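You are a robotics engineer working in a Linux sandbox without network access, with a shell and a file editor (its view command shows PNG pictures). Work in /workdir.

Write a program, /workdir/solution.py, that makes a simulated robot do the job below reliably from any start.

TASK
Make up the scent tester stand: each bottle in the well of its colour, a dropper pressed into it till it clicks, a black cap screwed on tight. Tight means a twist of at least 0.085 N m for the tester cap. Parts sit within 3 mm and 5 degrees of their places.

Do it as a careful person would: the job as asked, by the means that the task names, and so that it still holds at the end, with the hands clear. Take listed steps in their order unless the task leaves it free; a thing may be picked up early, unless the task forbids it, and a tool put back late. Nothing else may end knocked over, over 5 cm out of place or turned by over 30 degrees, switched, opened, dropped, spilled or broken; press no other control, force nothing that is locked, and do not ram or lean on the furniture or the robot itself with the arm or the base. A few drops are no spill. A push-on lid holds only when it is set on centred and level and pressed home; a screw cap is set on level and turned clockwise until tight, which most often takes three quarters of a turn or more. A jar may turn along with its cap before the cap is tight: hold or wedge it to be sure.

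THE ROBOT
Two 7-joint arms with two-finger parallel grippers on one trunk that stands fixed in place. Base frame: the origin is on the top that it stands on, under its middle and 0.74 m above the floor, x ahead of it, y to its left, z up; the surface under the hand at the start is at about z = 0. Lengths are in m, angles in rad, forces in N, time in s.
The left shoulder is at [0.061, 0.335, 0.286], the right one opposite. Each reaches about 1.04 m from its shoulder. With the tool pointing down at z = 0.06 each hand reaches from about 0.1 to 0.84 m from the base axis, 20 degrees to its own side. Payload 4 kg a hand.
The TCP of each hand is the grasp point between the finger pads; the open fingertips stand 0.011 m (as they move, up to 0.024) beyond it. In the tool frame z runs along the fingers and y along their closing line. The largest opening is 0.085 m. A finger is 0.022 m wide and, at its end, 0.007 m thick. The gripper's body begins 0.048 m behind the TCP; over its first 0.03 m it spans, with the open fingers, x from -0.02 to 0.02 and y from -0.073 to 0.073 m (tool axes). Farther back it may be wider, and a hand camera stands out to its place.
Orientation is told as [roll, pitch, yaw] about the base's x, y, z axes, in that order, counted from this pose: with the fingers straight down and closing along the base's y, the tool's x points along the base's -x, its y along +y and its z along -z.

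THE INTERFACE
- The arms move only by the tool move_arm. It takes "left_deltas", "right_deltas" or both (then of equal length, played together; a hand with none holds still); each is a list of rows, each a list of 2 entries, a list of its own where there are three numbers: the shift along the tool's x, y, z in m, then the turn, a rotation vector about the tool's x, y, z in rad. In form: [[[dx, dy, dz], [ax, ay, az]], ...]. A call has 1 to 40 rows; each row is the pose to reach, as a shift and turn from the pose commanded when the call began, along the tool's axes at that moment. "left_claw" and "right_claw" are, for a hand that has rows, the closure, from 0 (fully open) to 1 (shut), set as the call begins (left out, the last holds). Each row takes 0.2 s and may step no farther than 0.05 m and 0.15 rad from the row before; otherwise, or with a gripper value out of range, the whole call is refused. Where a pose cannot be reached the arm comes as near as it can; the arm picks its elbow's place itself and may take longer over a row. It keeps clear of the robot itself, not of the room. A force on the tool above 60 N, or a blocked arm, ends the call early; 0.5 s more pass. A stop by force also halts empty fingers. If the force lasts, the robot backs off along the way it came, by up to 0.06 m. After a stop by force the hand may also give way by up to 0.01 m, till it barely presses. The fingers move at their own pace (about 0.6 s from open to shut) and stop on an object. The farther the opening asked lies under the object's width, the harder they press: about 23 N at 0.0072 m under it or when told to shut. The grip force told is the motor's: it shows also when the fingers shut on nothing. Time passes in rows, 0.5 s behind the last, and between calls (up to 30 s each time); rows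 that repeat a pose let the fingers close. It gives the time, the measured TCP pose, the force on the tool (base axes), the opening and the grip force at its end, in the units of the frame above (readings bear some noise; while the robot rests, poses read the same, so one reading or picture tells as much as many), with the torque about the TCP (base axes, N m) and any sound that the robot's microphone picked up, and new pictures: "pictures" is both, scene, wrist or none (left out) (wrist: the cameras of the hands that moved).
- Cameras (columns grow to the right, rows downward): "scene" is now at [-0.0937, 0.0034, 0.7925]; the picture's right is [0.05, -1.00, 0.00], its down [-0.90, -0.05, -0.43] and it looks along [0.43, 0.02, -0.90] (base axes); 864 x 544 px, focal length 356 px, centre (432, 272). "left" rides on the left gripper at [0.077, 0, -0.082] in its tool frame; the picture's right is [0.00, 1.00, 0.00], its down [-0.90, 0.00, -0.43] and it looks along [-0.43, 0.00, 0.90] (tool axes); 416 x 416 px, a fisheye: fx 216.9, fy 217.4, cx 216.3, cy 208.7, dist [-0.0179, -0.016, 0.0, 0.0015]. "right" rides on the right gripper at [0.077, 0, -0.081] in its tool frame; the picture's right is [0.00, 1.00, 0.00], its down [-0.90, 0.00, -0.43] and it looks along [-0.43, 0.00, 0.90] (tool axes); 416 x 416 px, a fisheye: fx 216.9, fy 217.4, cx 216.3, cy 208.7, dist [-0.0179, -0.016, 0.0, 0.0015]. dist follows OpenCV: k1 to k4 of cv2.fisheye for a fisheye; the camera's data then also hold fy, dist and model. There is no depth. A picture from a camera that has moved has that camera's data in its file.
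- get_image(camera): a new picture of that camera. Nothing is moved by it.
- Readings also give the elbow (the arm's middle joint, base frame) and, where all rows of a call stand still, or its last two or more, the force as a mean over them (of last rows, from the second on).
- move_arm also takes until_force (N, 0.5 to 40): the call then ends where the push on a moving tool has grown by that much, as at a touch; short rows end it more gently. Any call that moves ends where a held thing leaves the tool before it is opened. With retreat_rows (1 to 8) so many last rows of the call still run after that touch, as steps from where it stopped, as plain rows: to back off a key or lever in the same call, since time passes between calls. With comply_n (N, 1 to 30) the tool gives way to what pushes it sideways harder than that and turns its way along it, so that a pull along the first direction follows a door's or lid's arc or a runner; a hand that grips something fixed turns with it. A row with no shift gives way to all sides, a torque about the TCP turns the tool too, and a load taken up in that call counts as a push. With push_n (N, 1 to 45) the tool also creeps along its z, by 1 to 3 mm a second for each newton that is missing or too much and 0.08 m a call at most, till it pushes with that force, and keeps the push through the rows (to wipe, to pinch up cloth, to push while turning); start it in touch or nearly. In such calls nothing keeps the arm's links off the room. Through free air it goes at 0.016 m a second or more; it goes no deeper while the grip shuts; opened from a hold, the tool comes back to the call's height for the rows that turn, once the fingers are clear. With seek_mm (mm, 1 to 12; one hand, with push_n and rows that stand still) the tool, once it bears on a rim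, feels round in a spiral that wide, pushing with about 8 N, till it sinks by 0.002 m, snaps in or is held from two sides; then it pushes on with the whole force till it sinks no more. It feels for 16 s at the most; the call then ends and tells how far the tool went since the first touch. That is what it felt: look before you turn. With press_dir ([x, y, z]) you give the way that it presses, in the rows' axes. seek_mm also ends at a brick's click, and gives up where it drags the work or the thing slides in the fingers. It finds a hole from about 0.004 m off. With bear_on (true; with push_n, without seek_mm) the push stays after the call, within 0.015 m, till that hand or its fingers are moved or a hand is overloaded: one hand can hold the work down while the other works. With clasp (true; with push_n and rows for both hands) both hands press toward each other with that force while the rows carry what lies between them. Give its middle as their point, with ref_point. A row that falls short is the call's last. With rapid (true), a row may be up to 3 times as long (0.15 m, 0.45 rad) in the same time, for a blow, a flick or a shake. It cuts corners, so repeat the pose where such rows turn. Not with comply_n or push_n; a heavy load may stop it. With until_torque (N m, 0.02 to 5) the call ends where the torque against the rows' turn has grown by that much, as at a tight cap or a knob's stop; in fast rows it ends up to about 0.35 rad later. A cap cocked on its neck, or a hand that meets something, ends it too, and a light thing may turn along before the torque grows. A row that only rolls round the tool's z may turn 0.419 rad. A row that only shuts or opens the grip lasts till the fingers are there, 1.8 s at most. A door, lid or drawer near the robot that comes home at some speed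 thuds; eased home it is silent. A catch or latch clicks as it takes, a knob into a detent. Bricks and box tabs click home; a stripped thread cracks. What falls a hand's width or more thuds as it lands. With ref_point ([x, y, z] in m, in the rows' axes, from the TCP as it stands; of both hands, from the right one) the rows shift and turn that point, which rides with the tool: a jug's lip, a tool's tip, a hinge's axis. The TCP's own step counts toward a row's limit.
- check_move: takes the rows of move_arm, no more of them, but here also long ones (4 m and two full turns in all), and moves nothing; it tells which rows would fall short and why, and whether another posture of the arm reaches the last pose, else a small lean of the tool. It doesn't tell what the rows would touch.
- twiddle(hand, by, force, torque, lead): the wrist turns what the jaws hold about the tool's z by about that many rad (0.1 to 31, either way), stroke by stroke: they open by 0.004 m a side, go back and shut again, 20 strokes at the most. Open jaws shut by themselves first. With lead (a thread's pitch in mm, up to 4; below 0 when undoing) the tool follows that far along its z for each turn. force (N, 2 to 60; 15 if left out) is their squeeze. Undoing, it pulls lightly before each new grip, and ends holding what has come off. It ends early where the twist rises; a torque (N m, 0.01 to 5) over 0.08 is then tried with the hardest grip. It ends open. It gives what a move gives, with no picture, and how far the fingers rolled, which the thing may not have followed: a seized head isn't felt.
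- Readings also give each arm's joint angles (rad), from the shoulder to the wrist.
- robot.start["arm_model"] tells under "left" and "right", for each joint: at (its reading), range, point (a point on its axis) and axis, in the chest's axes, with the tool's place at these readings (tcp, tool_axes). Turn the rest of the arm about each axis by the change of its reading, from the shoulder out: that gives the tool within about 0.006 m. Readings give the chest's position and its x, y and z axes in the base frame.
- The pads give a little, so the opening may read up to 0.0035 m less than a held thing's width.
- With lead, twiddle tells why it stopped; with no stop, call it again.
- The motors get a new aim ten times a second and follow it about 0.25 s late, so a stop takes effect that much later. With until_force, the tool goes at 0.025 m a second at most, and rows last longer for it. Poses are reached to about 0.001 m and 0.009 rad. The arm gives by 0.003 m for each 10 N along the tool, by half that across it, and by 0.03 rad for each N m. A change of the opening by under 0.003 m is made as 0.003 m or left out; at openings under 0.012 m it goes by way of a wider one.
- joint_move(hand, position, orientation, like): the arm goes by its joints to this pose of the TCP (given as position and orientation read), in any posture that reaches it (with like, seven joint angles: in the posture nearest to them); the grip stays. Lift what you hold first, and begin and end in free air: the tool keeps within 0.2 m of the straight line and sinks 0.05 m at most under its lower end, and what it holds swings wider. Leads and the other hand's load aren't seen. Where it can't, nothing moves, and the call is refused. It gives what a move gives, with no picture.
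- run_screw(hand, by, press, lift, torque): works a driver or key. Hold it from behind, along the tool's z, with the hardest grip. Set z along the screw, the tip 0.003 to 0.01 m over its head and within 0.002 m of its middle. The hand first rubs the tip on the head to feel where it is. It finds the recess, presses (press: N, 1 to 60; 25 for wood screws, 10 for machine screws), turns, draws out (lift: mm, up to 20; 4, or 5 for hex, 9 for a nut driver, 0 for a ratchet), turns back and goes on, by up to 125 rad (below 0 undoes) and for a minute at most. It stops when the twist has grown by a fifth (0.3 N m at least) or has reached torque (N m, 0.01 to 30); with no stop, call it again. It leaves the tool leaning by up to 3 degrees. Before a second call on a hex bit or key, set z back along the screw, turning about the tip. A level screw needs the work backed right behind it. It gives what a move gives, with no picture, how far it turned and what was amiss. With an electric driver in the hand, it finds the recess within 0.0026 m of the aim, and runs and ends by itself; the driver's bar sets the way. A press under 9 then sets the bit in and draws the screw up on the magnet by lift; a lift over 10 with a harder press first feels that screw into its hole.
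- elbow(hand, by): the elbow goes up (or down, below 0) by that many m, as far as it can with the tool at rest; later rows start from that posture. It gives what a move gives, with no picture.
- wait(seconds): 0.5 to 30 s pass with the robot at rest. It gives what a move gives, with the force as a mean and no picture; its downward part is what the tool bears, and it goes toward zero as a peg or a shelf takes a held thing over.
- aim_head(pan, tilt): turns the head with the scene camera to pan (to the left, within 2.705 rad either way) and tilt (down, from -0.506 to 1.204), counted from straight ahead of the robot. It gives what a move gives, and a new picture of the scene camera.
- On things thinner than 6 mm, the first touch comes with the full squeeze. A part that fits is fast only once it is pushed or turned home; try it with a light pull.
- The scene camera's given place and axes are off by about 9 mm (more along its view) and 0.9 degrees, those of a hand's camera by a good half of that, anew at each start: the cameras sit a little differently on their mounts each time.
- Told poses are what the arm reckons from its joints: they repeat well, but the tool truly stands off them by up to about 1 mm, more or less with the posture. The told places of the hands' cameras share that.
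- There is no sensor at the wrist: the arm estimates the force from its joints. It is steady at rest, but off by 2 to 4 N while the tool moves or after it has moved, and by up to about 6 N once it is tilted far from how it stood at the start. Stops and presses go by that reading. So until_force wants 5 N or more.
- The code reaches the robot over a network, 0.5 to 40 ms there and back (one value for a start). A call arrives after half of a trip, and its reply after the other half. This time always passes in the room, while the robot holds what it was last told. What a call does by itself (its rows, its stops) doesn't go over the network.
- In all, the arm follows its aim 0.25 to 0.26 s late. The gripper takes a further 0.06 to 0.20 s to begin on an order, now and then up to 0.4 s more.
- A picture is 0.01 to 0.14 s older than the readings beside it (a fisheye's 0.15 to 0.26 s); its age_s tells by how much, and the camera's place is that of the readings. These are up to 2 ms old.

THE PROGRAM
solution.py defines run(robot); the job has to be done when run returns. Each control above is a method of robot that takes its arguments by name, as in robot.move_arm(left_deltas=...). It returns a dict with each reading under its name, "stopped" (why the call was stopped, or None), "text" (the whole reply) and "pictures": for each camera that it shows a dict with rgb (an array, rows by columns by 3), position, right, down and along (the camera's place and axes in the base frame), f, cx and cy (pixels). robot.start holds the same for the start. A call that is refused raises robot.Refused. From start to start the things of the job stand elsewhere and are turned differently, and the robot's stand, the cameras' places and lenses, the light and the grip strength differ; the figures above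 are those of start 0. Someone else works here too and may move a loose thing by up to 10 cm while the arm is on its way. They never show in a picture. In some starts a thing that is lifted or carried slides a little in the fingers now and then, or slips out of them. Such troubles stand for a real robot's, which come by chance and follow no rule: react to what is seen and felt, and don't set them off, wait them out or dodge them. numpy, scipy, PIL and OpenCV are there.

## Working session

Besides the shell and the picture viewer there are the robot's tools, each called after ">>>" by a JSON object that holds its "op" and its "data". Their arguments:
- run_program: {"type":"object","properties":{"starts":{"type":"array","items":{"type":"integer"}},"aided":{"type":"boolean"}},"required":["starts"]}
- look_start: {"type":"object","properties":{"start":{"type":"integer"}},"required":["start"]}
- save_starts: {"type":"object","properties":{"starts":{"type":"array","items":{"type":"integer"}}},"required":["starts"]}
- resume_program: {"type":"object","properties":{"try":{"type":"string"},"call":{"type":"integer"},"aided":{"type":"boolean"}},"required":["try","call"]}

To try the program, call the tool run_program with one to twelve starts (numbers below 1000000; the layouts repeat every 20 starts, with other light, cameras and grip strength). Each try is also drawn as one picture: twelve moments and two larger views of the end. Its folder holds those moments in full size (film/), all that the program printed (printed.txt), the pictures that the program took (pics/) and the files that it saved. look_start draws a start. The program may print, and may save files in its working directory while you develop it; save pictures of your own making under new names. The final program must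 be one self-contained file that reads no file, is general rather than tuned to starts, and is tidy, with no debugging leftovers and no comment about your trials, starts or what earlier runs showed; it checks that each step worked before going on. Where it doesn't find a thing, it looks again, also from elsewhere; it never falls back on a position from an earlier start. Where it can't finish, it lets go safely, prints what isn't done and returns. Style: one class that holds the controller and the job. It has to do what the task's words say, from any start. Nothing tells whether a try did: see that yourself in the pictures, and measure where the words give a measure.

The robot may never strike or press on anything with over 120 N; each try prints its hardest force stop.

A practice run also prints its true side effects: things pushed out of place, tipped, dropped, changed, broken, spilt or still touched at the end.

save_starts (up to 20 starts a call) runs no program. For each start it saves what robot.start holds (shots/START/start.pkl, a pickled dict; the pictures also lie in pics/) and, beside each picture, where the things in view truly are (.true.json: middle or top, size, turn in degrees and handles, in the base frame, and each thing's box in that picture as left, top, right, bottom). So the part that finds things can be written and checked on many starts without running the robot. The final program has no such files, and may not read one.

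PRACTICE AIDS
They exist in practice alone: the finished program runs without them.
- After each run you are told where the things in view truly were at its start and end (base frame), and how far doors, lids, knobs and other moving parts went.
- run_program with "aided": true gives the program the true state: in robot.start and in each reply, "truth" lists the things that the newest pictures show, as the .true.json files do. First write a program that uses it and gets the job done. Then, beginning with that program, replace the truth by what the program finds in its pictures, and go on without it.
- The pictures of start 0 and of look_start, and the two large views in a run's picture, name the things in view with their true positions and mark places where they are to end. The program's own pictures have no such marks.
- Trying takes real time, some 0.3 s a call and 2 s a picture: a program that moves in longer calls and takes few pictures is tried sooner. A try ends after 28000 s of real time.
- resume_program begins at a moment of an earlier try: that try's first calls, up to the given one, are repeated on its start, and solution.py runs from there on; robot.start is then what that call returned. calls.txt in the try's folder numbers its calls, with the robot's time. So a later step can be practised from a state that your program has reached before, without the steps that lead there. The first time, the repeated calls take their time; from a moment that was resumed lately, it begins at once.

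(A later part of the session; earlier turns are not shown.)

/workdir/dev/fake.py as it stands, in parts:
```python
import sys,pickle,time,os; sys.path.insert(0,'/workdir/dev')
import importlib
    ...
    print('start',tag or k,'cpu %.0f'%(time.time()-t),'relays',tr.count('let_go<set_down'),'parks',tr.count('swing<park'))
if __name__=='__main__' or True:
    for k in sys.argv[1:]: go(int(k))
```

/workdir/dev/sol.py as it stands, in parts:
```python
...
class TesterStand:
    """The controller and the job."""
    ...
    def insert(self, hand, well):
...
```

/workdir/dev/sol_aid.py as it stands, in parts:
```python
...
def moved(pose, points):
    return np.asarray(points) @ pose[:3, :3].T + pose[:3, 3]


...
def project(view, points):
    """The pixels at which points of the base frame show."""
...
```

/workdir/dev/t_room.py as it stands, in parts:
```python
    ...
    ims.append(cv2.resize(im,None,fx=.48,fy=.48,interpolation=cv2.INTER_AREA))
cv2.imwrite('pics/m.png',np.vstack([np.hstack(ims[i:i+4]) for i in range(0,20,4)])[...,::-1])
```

>>> {"op": "run_program", "data": {"starts": [0,1,15,19], "aided": true}}

```text
start 0: the program ran to its end; ended at 888 s after 603 calls; force stops 0; side effects: none; picture: runs/011_start0/film.png
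truly, at the start (base frame, m): tester stand middle [0.199, 0.154, 0.015], turned 72.0 degrees; jasmine tester middle [0.344, 0.215, 0.037], turned 87.0 degrees; orange tester middle [0.385, 0.534, 0.037], turned -83.0 degrees; apple tester middle [0.351, 0.302, 0.037], turned 179.0 degrees; peony tester middle [0.231, 0.422, 0.037], turned 94.0 degrees; sandalwood tester middle [0.363, 0.152, 0.037], turned 107.0 degrees; dropper insert middle [0.197, -0.182, 0.007], turned -173.0 degrees; tester cap middle [0.369, -0.206, 0.013], turned 95.0 degrees; dropper insert middle [0.449, 0.041, 0.008], turned 9.0 degrees; tester cap middle [0.222, -0.044, 0.013], turned 119.0 degrees; dropper insert middle [0.415, -0.206, 0.008], turned -78.0 degrees; tester cap middle [0.434, 0.182, 0.013], turned 57.0 degrees; dropper insert middle [0.507, -0.242, 0.007], turned -85.0 degrees; tester cap middle [0.288, -0.346, 0.013], turned -150.0 degrees; dropper insert middle [0.271, -0.197, 0.008], turned 128.0 degrees; tester cap middle [0.565, -0.131, 0.013], turned 80.0 degrees
truly, at the end (base frame, m): tester stand middle [0.199, 0.154, 0.015], turned 72.0 degrees; jasmine tester middle [0.159, 0.049, 0.049], turned 72.0 degrees; orange tester middle [0.177, 0.103, 0.049], turned 72.0 degrees; apple tester middle [0.194, 0.156, 0.049], turned 162.0 degrees; peony tester middle [0.212, 0.209, 0.049], turned 74.0 degrees; sandalwood tester middle [0.229, 0.262, 0.049], turned -108.0 degrees; dropper insert middle [0.273, -0.174, 0.008], turned -123.0 degrees; tester cap middle [0.369, -0.206, 0.013], turned 95.0 degrees; tester cap middle [0.212, 0.209, 0.09], turned -137.0 degrees; dropper insert middle [0.415, -0.206, 0.008], turned -78.0 degrees; tester cap middle [0.229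, 0.262, 0.09], turned 30.0 degrees; dropper insert middle [0.428, -0.246, 0.008], turned 119.0 degrees; tester cap middle [0.288, -0.346, 0.013], turned -150.0 degrees; tester cap middle [0.565, -0.131, 0.013], turned 80.0 degrees
Setback at 389 s: the grip on the dropper is 0.0 mm wide
Setback at 410 s: the grip on the dropper is 0.0 mm wide
Setback at 433 s: the grip on the dropper is 0.0 mm wide
Setback at 452 s: the grip on the dropper is 0.0 mm wide
Setback at 470 s: the grip on the dropper is 0.0 mm wide
Setback at 488 s: the grip on the dropper is 0.0 mm wide
Setback at 506 s: the grip on the dropper is 0.0 mm wide
Setback at 526 s: the grip on the dropper is 0.0 mm wide
Setback at 544 s: the grip on the dropper is 0.0 mm wide
Setback at 562 s: the grip on the dropper is 0.0 mm wide
Setback at 578 s: the grip on the dropper is 0.0 mm wide
Setback at 592 s: the grip on the dropper is 0.0 mm wide
Setback at 607 s: the grip on the dropper is 0.0 mm wide
Setback at 627 s: the grip on the dropper is 0.0 mm wide
Not done: well 1 lacks its dropper, cap.
Not done: well 2 lacks its dropper, cap.
Not done: well 3 lacks its dropper, cap.
END t 888.0 level [1, 1, 1, 3, 3] pics 112

start 1: the program ran to its end; ended at 518 s after 417 calls; force stops 0; side effects: none; picture: runs/011_start1/film.png
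truly, at the start (base frame, m): tester stand middle [0.305, 0.031, 0.015], turned -64.0 degrees; jasmine tester middle [0.532, 0.36, 0.037], turned 3.0 degrees; orange tester middle [0.453, -0.02, 0.037], turned 59.0 degrees; apple tester middle [0.07, 0.23, 0.037], turned -173.0 degrees; peony tester middle [0.454, 0.051, 0.037], turned 25.0 degrees; sandalwood tester middle [0.202, 0.351, 0.037], turned -134.0 degrees; dropper insert middle [0.23, -0.284, 0.007], turned 107.0 degrees; tester cap middle [0.489, -0.192, 0.013], turned 59.0 degrees; dropper insert middle [0.466, -0.118, 0.007], turned -100.0 degrees; tester cap middle [0.152, -0.324, 0.013], turned 154.0 degrees; dropper insert middle [0.514, -0.37, 0.007], turned -88.0 degrees; tester cap middle [0.394, -0.161, 0.013], turned 111.0 degrees; dropper insert middle [0.513, -0.427, 0.007], turned -45.0 degrees; tester cap middle [0.265, -0.206, 0.013], turned -91.0 degrees; dropper insert middle [0.384, -0.224, 0.007], turned -20.0 degrees; tester cap middle [0.342, -0.373, 0.013], turned 107.0 degrees
truly, at the end (base frame, m): tester stand middle [0.305, 0.031, 0.015], turned -64.0 degrees; jasmine tester middle [0.259, 0.134, 0.049], turned -154.0 degrees; orange tester middle [0.285, 0.083, 0.049], turned 26.0 degrees; apple tester middle [0.309, 0.033, 0.049], turned 26.0 degrees; peony tester middle [0.334, -0.017, 0.049], turned 26.0 degrees; sandalwood tester middle [0.359, -0.067, 0.049], turned -154.0 degrees; dropper insert middle [0.191, -0.259, 0.008], turned 162.0 degrees; tester cap middle [0.543, -0.215, 0.013], turned 158.0 degrees; dropper insert middle [0.415, -0.136, 0.008], turned 5.0 degrees; tester cap middle [0.152, -0.324, 0.013], turned 154.0 degrees; dropper insert middle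 [0.569, -0.506, 0.008], turned 72.0 degrees; tester cap middle [0.394, -0.161, 0.013], turned 111.0 degrees; dropper insert middle [0.527, 0.227, 0.008], turned -119.0 degrees; tester cap middle [0.265, -0.206, 0.013], turned -91.0 degrees; dropper insert middle [0.443, -0.224, 0.007], turned 57.0 degrees; tester cap middle [0.342, -0.373, 0.013], turned 107.0 degrees
Setback at 259 s: the grip on the dropper is 0.0 mm wide
Setback at 279 s: the grip on the dropper is 0.0 mm wide
Setback at 293 s: the grip on the dropper is 0.0 mm wide
Setback at 333 s: the grip on the dropper is 0.0 mm wide
Setback at 350 s: the grip on the dropper is 15.5 mm wide
Setback at 366 s: the left hand fell short: stopped in row 1 (left hand): the force on the tool changed by as much as was asked; the commanded pose now lies on the row's line, as far along as the tool got
Setback at 382 s: the right hand fell short: stopped in row 1 (right hand): the force on the tool changed by as much as was asked; the commanded pose now lies on the row's line, as far along as the tool got
Setback at 402 s: the grip on the dropper is 0.0 mm wide
Setback at 420 s: the grip on the dropper is 0.0 mm wide
Setback at 440 s: the grip on the dropper is 0.0 mm wide
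Setback at 451 s: the left hand fell short: None
Setback at 465 s: the grip on the dropper is 0.0 mm wide
Setback at 482 s: the grip on the dropper is 0.0 mm wide
Setback at 497 s: the grip on the dropper is 0.0 mm wide
Setback at 511 s: the grip on the dropper is 0.0 mm wide
Not done: well 1 lacks its dropper, cap.
Not done: well 2 lacks its dropper, cap.
Not done: well 3 lacks its dropper, cap.
Not done: well 4 lacks its dropper, cap.
Not done: well 5 lacks its dropper, cap.
END t 517.7 level [1, 1, 1, 1, 1] pics 78

start 15: the program ran to its end; ended at 590 s after 479 calls; force stops 0; side effects: none; picture: runs/011_start15/film.png
truly, at the start (base frame, m): tester stand middle [0.261, 0.231, 0.015], turned -178.0 degrees; jasmine tester middle [0.154, 0.325, 0.037], turned 121.0 degrees; orange tester middle [0.305, 0.435, 0.037], turned 79.0 degrees; apple tester middle [0.311, -0.068, 0.037], turned -171.0 degrees; peony tester middle [0.517, 0.335, 0.037], turned 168.0 degrees; sandalwood tester middle [0.452, 0.303, 0.037], turned 114.0 degrees; dropper insert middle [0.397, -0.092, 0.007], turned 100.0 degrees; tester cap middle [0.385, 0.054, 0.013], turned -154.0 degrees; dropper insert middle [0.17, -0.207, 0.007], turned -94.0 degrees; tester cap middle [0.454, -0.256, 0.013], turned 21.0 degrees; dropper insert middle [0.577, -0.274, 0.007], turned -111.0 degrees; tester cap middle [0.473, -0.05, 0.013], turned -147.0 degrees; dropper insert middle [0.257, -0.226, 0.007], turned 163.0 degrees; tester cap middle [0.296, 0.024, 0.013], turned 100.0 degrees; dropper insert middle [0.214, -0.122, 0.007], turned -3.0 degrees; tester cap middle [0.285, -0.277, 0.013], turned 109.0 degrees
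truly, at the end (base frame, m): tester stand middle [0.262, 0.232, 0.015], turned -178.0 degrees; jasmine tester middle [0.374, 0.231, 0.049], turned 92.0 degrees; orange tester middle [0.319, 0.229, 0.049], turned 92.0 degrees; apple tester middle [0.262, 0.226, 0.049], turned 92.0 degrees; peony tester middle [0.206, 0.224, 0.049], turned 93.0 degrees; sandalwood tester middle [0.151, 0.222, 0.049], turned -178.0 degrees; dropper insert middle [0.495, 0.028, 0.007], turned -8.0 degrees; tester cap middle [0.383, 0.057, 0.013], turned 117.0 degrees; dropper insert middle [0.268, -0.243, 0.008], turned 70.0 degrees; tester cap middle [0.444, -0.266, 0.013], turned -105.0 degrees; dropper insert middle [0.473, -0.261, 0.008], turned 142.0 degrees; tester cap middle [0.477, -0.055, 0.013], turned -56.0 degrees; dropper insert middle [0.244, -0.229, 0.008], turned -173.0 degrees; tester cap middle [0.296, 0.024, 0.013], turned 100.0 degrees; dropper insert middle [0.456, -0.069, 0.012], turned -37.0 degrees; tester cap middle [0.285, -0.277, 0.013], turned 109.0 degrees
Setback at 135 s: the bottle slipped out of the left hand
Setback at 190 s: it found no way there; nothing moved
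Setback at 257 s: the left hand fell short: stopped in row 1 (left hand): the force on the tool changed by as much as was asked; the commanded pose now lies on the row's line, as far along as the tool got
Setback at 366 s: the grip on the dropper is 0.0 mm wide
Setback at 382 s: the grip on the dropper is 0.0 mm wide
Setback at 402 s: the grip on the dropper is 0.0 mm wide
Setback at 416 s: the grip on the dropper is 1.9 mm wide
Setback at 428 s: the grip on the dropper is 0.0 mm wide
Setback at 442 s: the grip on the dropper is 0.0 mm wide
Setback at 456 s: the grip on the dropper is 0.0 mm wide
Setback at 472 s: the grip on the dropper is 0.0 mm wide
Setback at 486 s: the grip on the dropper is 0.0 mm wide
Setback at 499 s: the grip on the dropper is 0.0 mm wide
Setback at 516 s: the grip on the dropper is 0.0 mm wide
Setback at 530 s: the grip on the dropper is 1.9 mm wide
Setback at 543 s: the grip on the dropper is 0.0 mm wide
Setback at 557 s: the grip on the dropper is 0.0 mm wide
Setback at 571 s: the grip on the dropper is 1.9 mm wide
Setback at 585 s: the grip on the dropper is 0.0 mm wide
Not done: well 1 lacks its dropper, cap.
Not done: well 2 lacks its dropper, cap.
Not done: well 3 lacks its dropper, cap.
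Not done: well 4 lacks its dropper, cap.
Not done: well 5 lacks its dropper, cap.
END t 589.6 level [1, 1, 1, 1, 1] pics 89

start 19: the program ran to its end; ended at 495 s after 405 calls; force stops 0; side effects: none; picture: runs/011_start19/film.png
truly, at the start (base frame, m): tester stand middle [0.258, -0.045, 0.015], turned 176.0 degrees; jasmine tester middle [0.249, 0.481, 0.037], turned 29.0 degrees; orange tester middle [0.391, 0.112, 0.037], turned 176.0 degrees; apple tester middle [0.21, 0.065, 0.037], turned 139.0 degrees; peony tester middle [0.238, 0.229, 0.037], turned 127.0 degrees; sandalwood tester middle [0.282, 0.112, 0.037], turned -173.0 degrees; dropper insert middle [0.464, -0.26, 0.007], turned 38.0 degrees; tester cap middle [0.192, 0.132, 0.013], turned -139.0 degrees; dropper insert middle [0.369, -0.334, 0.007], turned -96.0 degrees; tester cap middle [0.201, -0.292, 0.013], turned -75.0 degrees; dropper insert middle [0.302, -0.265, 0.007], turned -45.0 degrees; tester cap middle [0.28, 0.059, 0.013], turned -100.0 degrees; dropper insert middle [0.378, -0.226, 0.007], turned -92.0 degrees; tester cap middle [0.428, -0.204, 0.013], turned 55.0 degrees; dropper insert middle [0.137, 0.079, 0.007], turned 155.0 degrees; tester cap middle [0.038, -0.194, 0.013], turned 88.0 degrees
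truly, at the end (base frame, m): tester stand middle [0.258, -0.045, 0.015], turned 176.0 degrees; jasmine tester middle [0.37, -0.058, 0.049], turned -4.0 degrees; orange tester middle [0.314, -0.055, 0.049], turned 86.0 degrees; apple tester middle [0.258, -0.05, 0.049], turned 86.0 degrees; peony tester middle [0.202, -0.046, 0.049], turned 86.0 degrees; sandalwood tester middle [0.146, -0.043, 0.049], turned 176.0 degrees; dropper insert middle [0.445, -0.22, 0.008], turned -42.0 degrees; tester cap middle [0.192, 0.132, 0.013], turned -139.0 degrees; dropper insert middle [0.451, -0.408, 0.008], turned 73.0 degrees; tester cap middle [0.201, -0.292, 0.013], turned -75.0 degrees; dropper insert middle [0.369, -0.222, 0.008], turned 122.0 degrees; tester cap middle [0.28, 0.059, 0.013], turned -100.0 degrees; dropper insert middle [0.392, -0.198, 0.008], turned -171.0 degrees; tester cap middle [0.425, -0.202, 0.013], turned 145.0 degrees; dropper insert middle [0.133, 0.156, 0.007], turned 105.0 degrees; tester cap middle [0.038, -0.194, 0.013], turned 88.0 degrees
Setback at 255 s: the grip on the dropper is 0.0 mm wide
Setback at 274 s: the grip on the dropper is 0.0 mm wide
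Setback at 293 s: the grip on the dropper is 0.0 mm wide
Setback at 308 s: the grip on the dropper is 0.0 mm wide
Setback at 322 s: the grip on the dropper is 0.0 mm wide
Setback at 336 s: the grip on the dropper is 0.0 mm wide
Setback at 349 s: the grip on the dropper is 0.0 mm wide
Setback at 364 s: the grip on the dropper is 0.0 mm wide
Setback at 380 s: the grip on the dropper is 0.0 mm wide
Setback at 395 s: the grip on the dropper is 0.0 mm wide
Setback at 410 s: the grip on the dropper is 0.0 mm wide
Setback at 424 s: the grip on the dropper is 0.0 mm wide
Setback at 439 s: the grip on the dropper is 2.1 mm wide
Setback at 457 s: the grip on the dropper is 0.0 mm wide
Setback at 475 s: the grip on the dropper is 2.1 mm wide
Setback at 491 s: the grip on the dropper is 0.0 mm wide
Not done: well 1 lacks its dropper, cap.
Not done: well 2 lacks its dropper, cap.
Not done: well 3 lacks its dropper, cap.
Not done: well 4 lacks its dropper, cap.
Not done: well 5 lacks its dropper, cap.
END t 495.4 level [1, 1, 1, 1, 1] pics 76
```

```bash
cd /workdir; cat > dev/lg.py <<'E'
import sys,pickle,glob; sys.path.insert(0,'/workdir/dev')
from sol import *
def load(run):
    L=pickle.load(open(f'/workdir/runs/{run}/log.pkl','rb')); j=TesterStand(Data(start=L['start'])); j.corner,j.card=L['corner'],L['card']
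    return j,L['log']
def rgb(e): return cv2.imdecode(np.frombuffer(e['png'],np.uint8),1)
def setup(j,e,mounts=False):
    j.state=e['state']; j.held={h:v and Data(**v) for h,v in e['held'].items()}; j.level=list(e['level'])
    if mounts: j.mounts={k:v.copy() for k,v in e['mounts'].items()}
def view(j,e,mounts=False):
    setup(j,e,mounts); v=j.view(e['camera'],dict(e['picture'],rgb=rgb(e))); v.rgb=rgb(e); v.truth=e['truth']; return v
def sheet(ims,cols,name='pics/m.png'):
    H=max(i.shape[0] for i in ims);W=max(i.shape[1] for i in ims)
    ims=[cv2.copyMakeBorder(np.ascontiguousarray(i),0,H-i.shape[0],0,W-i.shape[1],0) for i in ims]
    while len(ims)%cols: ims.append(ims[0]*0)
    cv2.imwrite('/workdir/'+name,np.vstack([np.hstack(ims[i:i+cols]) for i in range(0,len(ims),cols)])[...,::-1])
def label(im,t):
    im=np.ascontiguousarray(im); cv2.putText(im,str(t),(2,11),0,.4,(255,0,0),1); return im
if __name__=='__main__':
    j,L=load(sys.argv[1]); sheet([label(rgb(L[int(i)]),f"{i} {L[int(i)]['tag']}") for i in sys.argv[2:]],4)
E
grep -n "PLAN dropper\|SETB\|LOOK\|MOVED\|NEW\|pick" runs/011_start19/trace.txt | awk -F: '$1>0' | sed -n '/PLAN dropper/,$p' | head -30 | cut -c1-210
```

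```text
172:  235.3 PLAN dropper [0.464, -0.26, 0.008] right well 3 cost 0.75 lean 12 open 0.028 pass True off [0.017, 0.0, 0.0187]
176:  247.2 LOOK 44 right close_in
177:  247.2 PLAN dropper [0.464, -0.26, 0.008] right well 2 cost 0.67 lean 12 open 0.028 pass True off [0.017, 0.0, 0.0187]
179:  250.1 LOOK 45 right close_in
180:  250.1 PLAN dropper [0.464, -0.26, 0.008] right well 2 cost 0.69 lean 12 open 0.028 pass True off [0.017, 0.0, 0.0187]
182:  252.9    glide<reach<pick r dt 1.8 [0.4532, -0.2684, 0.0302] w 0.0279 F [0.4, 0.0, 0.3] q [0.24, 0.74, 0.02, 1.82, 0.12, 0.78, 0.34]  {'until_force': 10} 
183:  254.0    set_opening<pick<mount r dt 1.1 [0.4538, -0.2677, 0.0306] w 0.0 F [1.1, 0.4, 0.1] q [0.24, 0.74, 0.02, 1.82, 0.12, 0.78, 0.34]   
184:  255.1    set_opening<pick<mount r dt 1.1 [0.4538, -0.2677, 0.0305] w 0.0279 F [1.1, 0.3, 0.2] q [0.24, 0.74, 0.02, 1.82, 0.12, 0.78, 0.34]   
185:  255.1 SETBACK RuntimeError('the grip on the dropper is 0.0 mm wide') ['mount', 'pick']
187:  256.8 PLAN dropper [0.302, -0.265, 0.008] left well 2 cost 0.93 lean 0 open 0.028 pass True off [0.0179, -0.0, 0.0203]
191:  266.3 LOOK 46 left close_in
192:  266.3 NEW {'name': 'dropper insert', 'centre': [0.468, -0.252, 0.008], 'size': [0.017, 0.017, 0.024], 'yaw': 12.0, 'tilt': 103, 'foot_top_z': [-0.006, 0.021]}
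193:  266.3 PLAN dropper [0.302, -0.265, 0.008] left well 2 cost 0.85 lean 0 open 0.028 pass True off [0.0179, -0.0, 0.0203]
195:  269.2 LOOK 47 left close_in
196:  269.2 PLAN dropper [0.302, -0.265, 0.008] left well 2 cost 0.88 lean 0 open 0.028 pass True off [0.0179, -0.0, 0.0203]
198:  272.1    glide<reach<pick l dt 1.8 [0.2894, -0.2527, 0.0276] w 0.0279 F [0.5, 2.0, 2.5] q [1.19, 1.02, -0.02, 1.11, 0.02, 1.01, -0.42]  {'until_force': 10} 
199:  273.2    set_opening<pick<mount l dt 1.1 [0.2891, -0.2524, 0.028] w 0.0 F [1.0, 2.3, 1.7] q [1.19, 1.02, -0.01, 1.1, 0.02, 1.01, -0.43]   
200:  274.3    set_opening<pick<mount l dt 1.1 [0.2891, -0.2524, 0.028] w 0.0279 F [1.1, 2.3, 1.7] q [1.19, 1.02, -0.01, 1.1, 0.02, 1.01, -0.43]   
201:  274.3 SETBACK RuntimeError('the grip on the dropper is 0.0 mm wide') ['mount', 'pick']
203:  275.9 PLAN dropper [0.468, -0.252, 0.008] right well 2 cost 0.68 lean 12 open 0.028 pass True off [0.017, 0.0, 0.0187]
206:  284.6 LOOK 48 right close_in
207:  284.6 NEW {'name': 'dropper insert', 'centre': [0.395, -0.269, 0.008], 'size': [0.017, 0.017, 0.024], 'yaw': 97.0, 'tilt': 103, 'foot_top_z': [-0.006, 0.022]}
208:  284.6 PLAN dropper [0.468, -0.252, 0.008] right well 2 cost 0.67 lean 12 open 0.028 pass True off [0.017, 0.0, 0.0187]
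210:  287.4 LOOK 49 right close_in
211:  287.4 PLAN dropper [0.468, -0.252, 0.008] right well 2 cost 0.69 lean 12 open 0.028 pass True off [0.017, 0.0, 0.0187]
213:  290.3    glide<reach<pick r dt 1.8 [0.4556, -0.2549, 0.0291] w 0.0279 F [1.2, 0.3, -0.2] q [0.17, 0.77, -0.02, 1.77, 0.02, 0.83, 0.0]  {'until_force': 10} 
214:  291.4    set_opening<pick<mount r dt 1.1 [0.4554, -0.255, 0.0287] w 0.0 F [0.6, 0.2, -0.1] q [0.17, 0.77, -0.02, 1.77, 0.02, 0.83, 0.0]   
215:  292.6    set_opening<pick<mount r dt 1.2 [0.4553, -0.255, 0.0287] w 0.0279 F [0.5, 0.3, -0.3] q [0.17, 0.77, -0.02, 1.77, 0.02, 0.83, 0.0]   
216:  292.6 SETBACK RuntimeError('the grip on the dropper is 0.0 mm wide') ['mount', 'pick']
218:  294.1 PLAN dropper [0.395, -0.269, 0.008] right well 2 cost 0.76 lean 12 open 0.028 pass True off [0.017, 0.0, 0.0187]
```

```bash
cd /workdir; cat > /tmp/v.py <<'E'
import sys; sys.path.insert(0,'/workdir/dev')
from lg import *
ims=[]
for run,idx in (('011_start19',(44,45,46,47)),('011_start1',None),('011_start0',None)):
    j,L=load(run)
    if idx is None:
        idx=[i for i,e in enumerate(L) if e['tag']=='close_in' and min(e['level'])>=1][:8]
    for i in idx:
        e=L[i]; v=view(j,e); p=e['trying'][1][:3,3]
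        t=min(e['things'],key=lambda t:norm(t[2][:3,3]-p)); c=project(v,t[2][:3,3]); tip=project(v,moved(t[2],.02*Z))
        im=cv2.getRectSubPix(v.rgb,(80,80),tuple(c.tolist())); im=cv2.resize(im,None,fx=3,fy=3,interpolation=cv2.INTER_CUBIC)
        cv2.circle(im,tuple(np.int32((tip-c)*3+120)),3,(255,0,0),-1)
        ims.append(label(im,f'{run[-7:]} {i} {t[2][:2,3].round(3)}'))
sheet(ims,6)
E
python3 /tmp/v.py
```

```text
(no output)
```

View /workdir/pics/m.png

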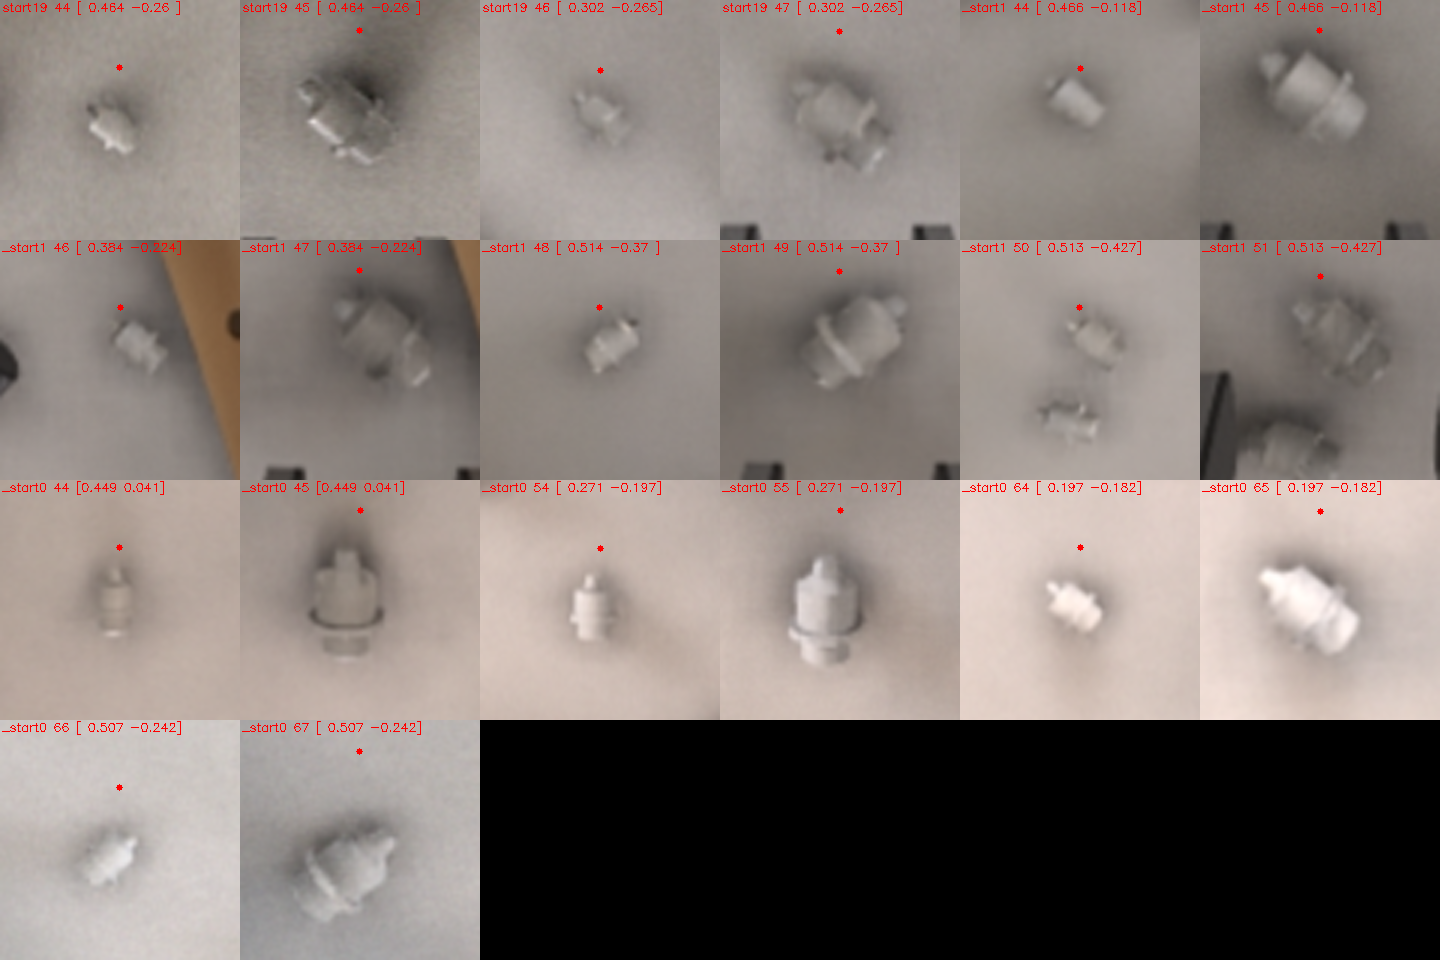

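```bash
cd /workdir; grep -h "HELD" runs/011_start*/trace.txt | awk '{print $1,$3,$4,$6,$7,$8,$10,$11,$12}' | tr '\n' ';' | cut -c1-3800; echo; echo; awk '$1>118 && $1<200' runs/011_start15/trace.txt | grep -v "LOOK\|set_opening<close" | cut -c1-200 | sed 's/glide<reach<//; s/swing<travel<attempt/travel/'
```

```text
99.4 right bottle [-0.1, 0.0, -0.8] 0 0 ;108.4 right bottle [-0.1, 0.2, -0.0] 0 0 ;110.9 right bottle [0.2, 0.1, -1.0] 0 0 ;135.7 right bottle [-0.2, -0.2, -0.1] 0 0 ;139.7 right bottle [-0.4, 0.1, -0.2] 0 0 ;142.2 right bottle [-0.3, -0.1, 0.7] 0 0 ;166.1 right bottle [-0.9, -0.2, 1.0] 0 0 ;170.1 right bottle [-0.6, 0.1, 0.9] 0 0 ;172.5 right bottle [-0.9, 0.8, 1.2] 0 0 ;196.8 right bottle [0.5, -0.0, 0.4] 0 0 ;201.7 right bottle [0.3, 0.6, 0.1] 0 0 ;204.1 right bottle [0.2, 0.2, -0.0] 0 0 ;227.8 left bottle [0.2, -0.1, -0.7] 0 0 ;239.5 left bottle [1.1, 0.5, 1.6] 0 2 ;242.0 left bottle [0.8, -0.2, 2.2] 0 2 ;264.6 left dropper [2.1, -0.3, -0.2] 102 102 ;280.2 left dropper [1.8, 0.1, -0.9] 45 44 ;281.3 left dropper [1.8, 0.1, -0.9] 45 44 ;287.7 right dropper [-0.7, 0.2, -0.7] 45 47 ;288.8 right dropper [-0.7, 0.2, -0.7] 45 47 ;298.4 right dropper [-1.3, 0.1, -0.0] 0 1 ;300.4 right dropper [-0.9, -0.3, 0.1] 0 1 ;329.4 left dropper [0.3, -0.0, -0.6] 102 102 ;341.1 left dropper [-0.0, 0.7, -1.8] 45 46 ;342.1 left dropper [-0.0, 0.7, -1.8] 45 46 ;349.0 right dropper [0.3, -0.7, 0.5] 45 48 ;350.1 right dropper [0.4, -0.7, 0.5] 45 48 ;359.6 right dropper [-0.1, -0.4, 0.0] 0 3 ;361.8 right dropper [0.0, -0.0, 0.6] 0 3 ;644.9 left cap [-0.1, -0.3, -0.7] 90 90 ;659.7 left cap [0.3, 0.3, 0.4] 45 45 ;660.8 left cap [0.4, 0.3, 0.4] 45 45 ;667.5 right cap [-0.9, -0.4, -0.5] 45 45 ;668.6 right cap [-0.9, -0.4, -0.5] 45 45 ;686.2 right cap [0.3, -0.2, -0.5] 0 0 ;688.2 right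 cap [0.3, 0.0, -0.8] 0 0 ;779.7 left cap [0.7, 0.4, 0.5] 90 90 ;790.0 left cap [0.3, 0.3, -1.3] 45 47 ;791.1 left cap [0.3, 0.3, -1.3] 45 47 ;797.7 right cap [-0.8, 0.0, 0.0] 45 47 ;798.8 right cap [-0.8, -0.0, -0.0] 45 47 ;808.4 right cap [-1.4, 0.1, -0.5] 0 1 ;810.6 right cap [-1.6, -0.1, 0.1] 0 1 ;90.7 right bottle [0.9, -0.4, 0.3] 0 0 ;93.8 right bottle [0.4, -0.3, -0.3] 0 0 ;96.2 right bottle [0.5, -0.7, 0.3] 0 0 ;121.2 right bottle [-0.6, 0.0, -1.0] 0 0 ;125.7 right bottle [-0.2, -0.0, 3.2] 0 0 SLID;128.1 right bottle [-0.3, 0.2, 3.0] 0 0 SLID;151.6 left bottle [-0.1, 0.2, 0.0] 0 1 ;162.8 left bottle [-0.0, -0.3, 0.1] 0 0 ;165.2 left bottle [0.3, 0.1, -0.2] 0 0 ;192.7 right bottle [-0.1, -0.0, 0.1] 0 0 ;197.4 right bottle [0.2, -0.2, -0.4] 0 0 ;199.8 right bottle [0.8, 0.1, -0.1] 0 0 ;223.6 right bottle [-0.3, -0.4, -0.3] 0 1 ;231.1 right bottle [-0.5, -0.2, 2.2] 0 2 ;233.5 right bottle [-0.6, -0.0, 2.3] 0 2 ;309.4 right dropper [15.1, 3.3, -1.2] 103 104 SLID;91.4 right bottle [-1.5, 0.0, -0.2] 0 0 ;99.9 right bottle [-1.7, -0.6, 0.1] 0 0 ;102.3 right bottle [-1.7, -0.3, -0.2] 0 1 ;153.7 left bottle [-0.4, 0.6, 0.3] 0 0 ;157.2 left bottle [-0.3, -0.3, 0.3] 0 0 ;159.5 left bottle [-0.7, 0.2, 0.1] 0 0 ;189.6 right bottle [-0.2, 0.8, -0.1] 0 0 ;217.1 right bottle [1.0, 0.3, 0.1] 0 0 ;220.5 right bottle [0.3, 0.1, 0.3] 0 0 ;222.9 right bottle [0.8, -0.3, 0.5] 0 0 ;274.0 left bottle [0.7, -0.2, -0.2] 90 90 ;289.8 left bottle [0.9, 0.9, -0.1] 58 58 ;290.9 left bottle [0.9, 0.9, -0.1] 58 58 ;297.4 right bottle [0.7, -0.0, 0.6] 58 58 ;298.4 right bottle [0.7, -0.0, 0.6] 58 58 ;311.9 right bottle [-0.2, -0.3, 0.7] 0 0 ;314.3 right bottle [-0.1, 0.4, 1.1] 0 0 ;339.4 left bottle [-0.5, 0.3, 0.4] 0 0 ;343.2 left bottle [-0.5, -0.5, -0.3] 0 0 ;345.6 left bottle [-0.2, -0.6, -0.9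] 0 0 ;93.9 right bottle [-1.2, -0.4, 1.5] 0 0 ;99.9 right bottle [-0.8, -0.4, 2.9] 0 0 SLID;102.3 right bottle [-1.6, -0.3, 3.1] 0 0 SLID;127.5 right bottle [0.3, 0.1, -0.2] 0 0 ;131.7 right bottle [0.1, 0.0, -0.7] 0 0 ;134.1 right bottle [-0.5, 0.3, -0.2] 0 1 ;159.3 right bottle [0.7, 0.3, 0.1] 0 0 ;163.0 right bottle [0.5, -0.2, 1.8] 0 0 ;165.4 right bottle [0.6, 0.1, 5.5] 0 0 SLID;188.8 right bottle [0.9, 0.1, -0.7] 0 0 ;192.1 right bottle [1.2, -0.4, -0.0] 0 1 ;194.5 right bottle [0.6, 0.1, -0.0] 0 0 ;22


  119.4    travel l dt 4.4 [0.4, 0.4492, 0.3579] w 0.0851 F [0.2, 0.9, 1.0] q [-0.24, 0.0, 0.04, 1.7, 0.07, 1.28, -0.9] dq 0.05  
  123.8    travel l dt 4.4 [0.3058, 0.4348, 0.1796] w 0.0851 F [-0.2, -1.9, 1.3] q [-0.28, 0.26, -0.0, 2.07, 0.13, 1.06, 0.39] dq 0.00  
  126.0 PLAN bottle [0.305, 0.435, 0.037] left well 1 cost 0.89 lean 15 open 0.052 pass False off [0.0046, 0.0, 0.0216]
  127.9    close_in l dt 1.9 [0.3063, 0.4345, 0.1068] w 0.0525 F [-1.8, -1.6, 1.0] q [-0.27, 0.41, 0.01, 2.16, 0.15, 0.81, 0.34]   
  128.9 PLAN bottle [0.305, 0.435, 0.037] left well 1 cost 0.91 lean 15 open 0.052 pass False off [0.0046, 0.0, 0.0216]
  130.2    close_in l dt 1.3 [0.3064, 0.4347, 0.1073] w 0.0525 F [-1.7, -1.7, 1.0] q [-0.27, 0.41, 0.01, 2.17, 0.16, 0.8, 0.35]   
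  132.7    pick l dt 2.5 [0.3057, 0.435, 0.059] w 0.0525 F [-1.3, -1.2, 2.5] q [-0.26, 0.53, 0.02, 2.21, 0.18, 0.64, 0.32]  {'until_force': 10} 
  133.8    set_opening<pick<mount l dt 1.1 [0.3056, 0.4346, 0.0591] w 0.0301 F [-1.7, -1.3, 1.4] q [-0.26, 0.53, 0.02, 2.21, 0.18, 0.64, 0.32]   
  135.0    pick l dt 1.2 [0.3056, 0.4343, 0.1787] w 0.0 F [-2.6, -0.9, 0.0] q [-0.27, 0.25, -0.0, 2.07, 0.13, 1.05, 0.39]   ['stopped in row 4 (left hand): the held thing left the tool; th
  135.0 SETBACK RuntimeError('the bottle slipped out of the left hand') ['mount', 'pick', 'reach', 'glide', 'command', 'command']
  136.2    set_opening<clear_hands<persist l dt 1.2 [0.3059, 0.4344, 0.1786] w 0.0282 F [-2.6, -0.7, 0.1] q [-0.27, 0.25, -0.0, 2.07, 0.13, 1.05, 0.39]   
  136.2 PLAN bottle [0.517, 0.335, 0.037] left well 3 cost 1.32 lean 30 open 0.052 pass False off [0.0089, 0.0, 0.0207]
  141.7    travel l dt 5.5 [0.518, 0.3378, 0.1801] w 0.0282 F [-0.9, -1.6, 0.4] q [-0.3, 0.64, 0.03, 1.52, -0.48, 1.3, -0.84] dq 0.03  
  143.8 NEW {'name': 'orange tester', 'centre': [0.261, 0.376, 0.015], 'size': [0.03, 0.03, 0.074], 'yaw': -99.0, 'tilt': 90, 'foot_top_z': [0.0, 0.03]}
  143.8 PLAN bottle [0.517, 0.335, 0.037] left well 3 cost 1.22 lean 30 open 0.052 pass False off [0.0089, 0.0, 0.0207]
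  145.6    close_in l dt 1.8 [0.5171, 0.3366, 0.1079] w 0.0518 F [-0.1, -2.0, 2.2] q [-0.31, 0.75, 0.01, 1.58, -0.51, 1.15, -0.75]   
  146.6 PLAN bottle [0.517, 0.335, 0.037] left well 3 cost 1.23 lean 30 open 0.052 pass False off [0.0089, 0.0, 0.0207]
  147.8    close_in l dt 1.2 [0.5181, 0.3376, 0.1069] w 0.0518 F [-1.1, -1.8, 1.8] q [-0.3, 0.75, 0.02, 1.58, -0.5, 1.14, -0.75]   
  150.2    pick l dt 2.4 [0.5174, 0.3376, 0.0596] w 0.0518 F [-1.3, -0.7, 2.1] q [-0.31, 0.83, 0.01, 1.61, -0.52, 1.04, -0.7]  {'until_force': 10} 
  151.3    set_opening<pick<mount l dt 1.1 [0.5174, 0.3375, 0.0596] w 0.0301 F [-1.6, -1.0, 2.2] q [-0.31, 0.83, 0.01, 1.61, -0.52, 1.04, -0.7]   
  152.6    pick l dt 1.3 [0.517, 0.338, 0.1794] w 0.0301 F [-0.5, -0.9, -0.8] q [-0.3, 0.64, 0.03, 1.52, -0.48, 1.3, -0.83]   
  153.7 HELD left bottle err [-0.4, 0.6, 0.3] tilt 0 0 
  156.1    travel l dt 2.4 [0.2076, 0.2237, 0.1797] w 0.0301 F [-1.5, -2.5, 0.4] q [0.31, 0.28, -0.01, 2.17, -0.18, 1.19, -0.25] dq 0.01  
  157.2 HELD left bottle err [-0.3, -0.3, 0.3] tilt 0 0 
  158.5    line_up l dt 1.3 [0.2071, 0.2244, 0.106] w 0.0301 F [-0.1, -3.9, 2.1] q [0.3, 0.47, -0.02, 2.26, -0.21, 0.92, -0.18]   
  159.5 HELD left bottle err [-0.7, 0.2, 0.1] tilt 0 0 
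  160.3    line_up l dt 0.8 [0.2079, 0.2244, 0.1045] w 0.0301 F [-0.9, -3.4, 1.8] q [0.3, 0.47, -0.02, 2.26, -0.21, 0.92, -0.18]   
  162.5    glide<lower<seat_bottle l dt 2.2 [0.2077, 0.2241, 0.0716] w 0.0301 F [-2.0, -2.8, 1.2] q [0.3, 0.57, -0.02, 2.28, -0.23, 0.8, -0.16]  {'until_force': 7} ["stopped in row 2 (left hand): the 
  163.7    set_opening<let_go<let_go l dt 1.2 [0.2077, 0.2241, 0.0716] w 0.0403 F [-2.3, -2.6, 0.7] q [0.3, 0.57, -0.02, 2.28, -0.23, 0.8, -0.16]   
  165.0    glide<rise<insert l dt 1.3 [0.2078, 0.2242, 0.1804] w 0.0403 F [-1.3, -1.7, 0.5] q [0.31, 0.28, -0.01, 2.17, -0.18, 1.19, -0.25]   
  166.0 PLAN bottle [0.452, 0.303, 0.037] right well 4 cost 1.32 lean 15 open 0.052 pass False off [0.0046, -0.0, 0.0216]
  169.7    swing<park<travel l dt 3.7 [0.3812, 0.4275, 0.5717] w 0.0403 F [2.6, 1.6, 0.2] q [-0.28, -0.25, 0.01, 1.35, 0.0, 1.5, -0.25] dq 0.02  
  173.4    travel r dt 3.7 [0.6086, -0.127, 0.4519] w 0.04 F [-0.8, -0.5, 0.7] q [0.4, 0.4, -0.0, 0.96, 0.09, 1.41, 1.42] dq 0.01  
  177.1    travel r dt 3.7 [0.4511, 0.3029, 0.1804] w 0.04 F [-2.1, -0.6, 0.7] q [1.08, 1.05, -0.03, 0.56, 0.19, 1.32, 2.45] dq 0.03  
  179.0 PLAN bottle [0.452, 0.303, 0.037] right well 4 cost 1.32 lean 15 open 0.052 pass False off [0.0046, -0.0, 0.0216]
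  181.3    close_in r dt 2.3 [0.451, 0.302, 0.1066] w 0.0518 F [-0.6, 0.0, 1.4] q [1.07, 1.09, -0.03, 0.71, 0.21, 1.14, 2.41]   
  182.3 PLAN bottle [0.452, 0.303, 0.037] right well 4 cost 1.33 lean 15 open 0.052 pass False off [0.0046, -0.0, 0.0216]
  183.7    close_in r dt 1.4 [0.451, 0.3025, 0.1072] w 0.0518 F [-0.3, -0.6, 2.1] q [1.07, 1.09, -0.03, 0.71, 0.21, 1.14, 2.41]   
  186.2    pick r dt 2.5 [0.4512, 0.3021, 0.0586] w 0.0518 F [-1.4, -0.5, 1.4] q [1.07, 1.14, -0.03, 0.78, 0.22, 1.02, 2.39]  {'until_force': 10} 
  187.3    set_opening<pick<mount r dt 1.1 [0.4512, 0.3021, 0.0588] w 0.0301 F [-1.6, -0.5, 1.3] q [1.07, 1.14, -0.03, 0.78, 0.22, 1.02, 2.39]   
  188.6    pick r dt 1.3 [0.4511, 0.3025, 0.1797] w 0.0301 F [-1.0, -0.7, -1.0] q [1.06, 1.05, -0.06, 0.57, 0.22, 1.32, 2.44]   
  189.6 HELD right bottle err [-0.2, 0.8, -0.1] tilt 0 0 
  189.6    travel r dt 0.0 [0.4512, 0.3027, 0.1799] w 0.0301 F [-1.6, -1.2, -0.6] q [1.06, 1.05, -0.06, 0.57, 0.22, 1.32, 2.44] dq 1.48  
  189.6 SETBACK Refused('it found no way there; nothing moved') ['mount', 'insert', 'line_up', 'attempt', 'travel', 'swing', 'command', 'command', 'call', '_answer']
  194.1    travel r dt 4.5 [0.1993, 0.0895, 0.1799] w 0.0301 F [0.3, 0.7, -1.1] q [1.28, 0.33, -0.08, 1.96, 0.27, 0.65, 2.37] dq 0.08  
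  195.2    set_down r dt 1.1 [0.1987, 0.0881, 0.0801] w 0.0301 F [-1.0, 0.5, 0.6] q [1.36, 0.52, 0.03, 2.08, 0.37, 0.33, 2.25]   
  196.5    glide<set_down<clear_hands r dt 1.3 [0.1994, 0.089, 0.0603] w 0.0301 F [-0.3, 0.0, 1.0] q [1.38, 0.57, 0.06, 2.09, 0.39, 0.27, 2.23]  {'until_force': 7} 
  197.4    set_opening<let_go<let_go r dt 0.9 [0.1996, 0.0895, 0.0604] w 0.0451 F [-0.5, -0.5, 1.3] q [1.38, 0.57, 0.06, 2.09, 0.39, 0.27, 2.23]   
  198.9    set_down r dt 1.5 [0.1994, 0.0895, 0.1805] w 0.0451 F [-0.9, 0.0, 0.7] q [1.28, 0.33, -0.08, 1.95, 0.27, 0.66, 2.37]   
  199.9 NEW {'name': 'sandalwood tester', 'centre': [0.201, 0.091, 0.037], 'size': [0.03, 0.03, 0.074], 'yaw': 135.0, 'tilt': 0, 'foot_top_z': [0.0, 0.074]}
  199.9 PLAN bottle [0.201, 0.091, 0.037] right well 4 cost 1.12 lean 15 open 0.052 pass False off [-0.0046, 0.0, 0.0216]
```

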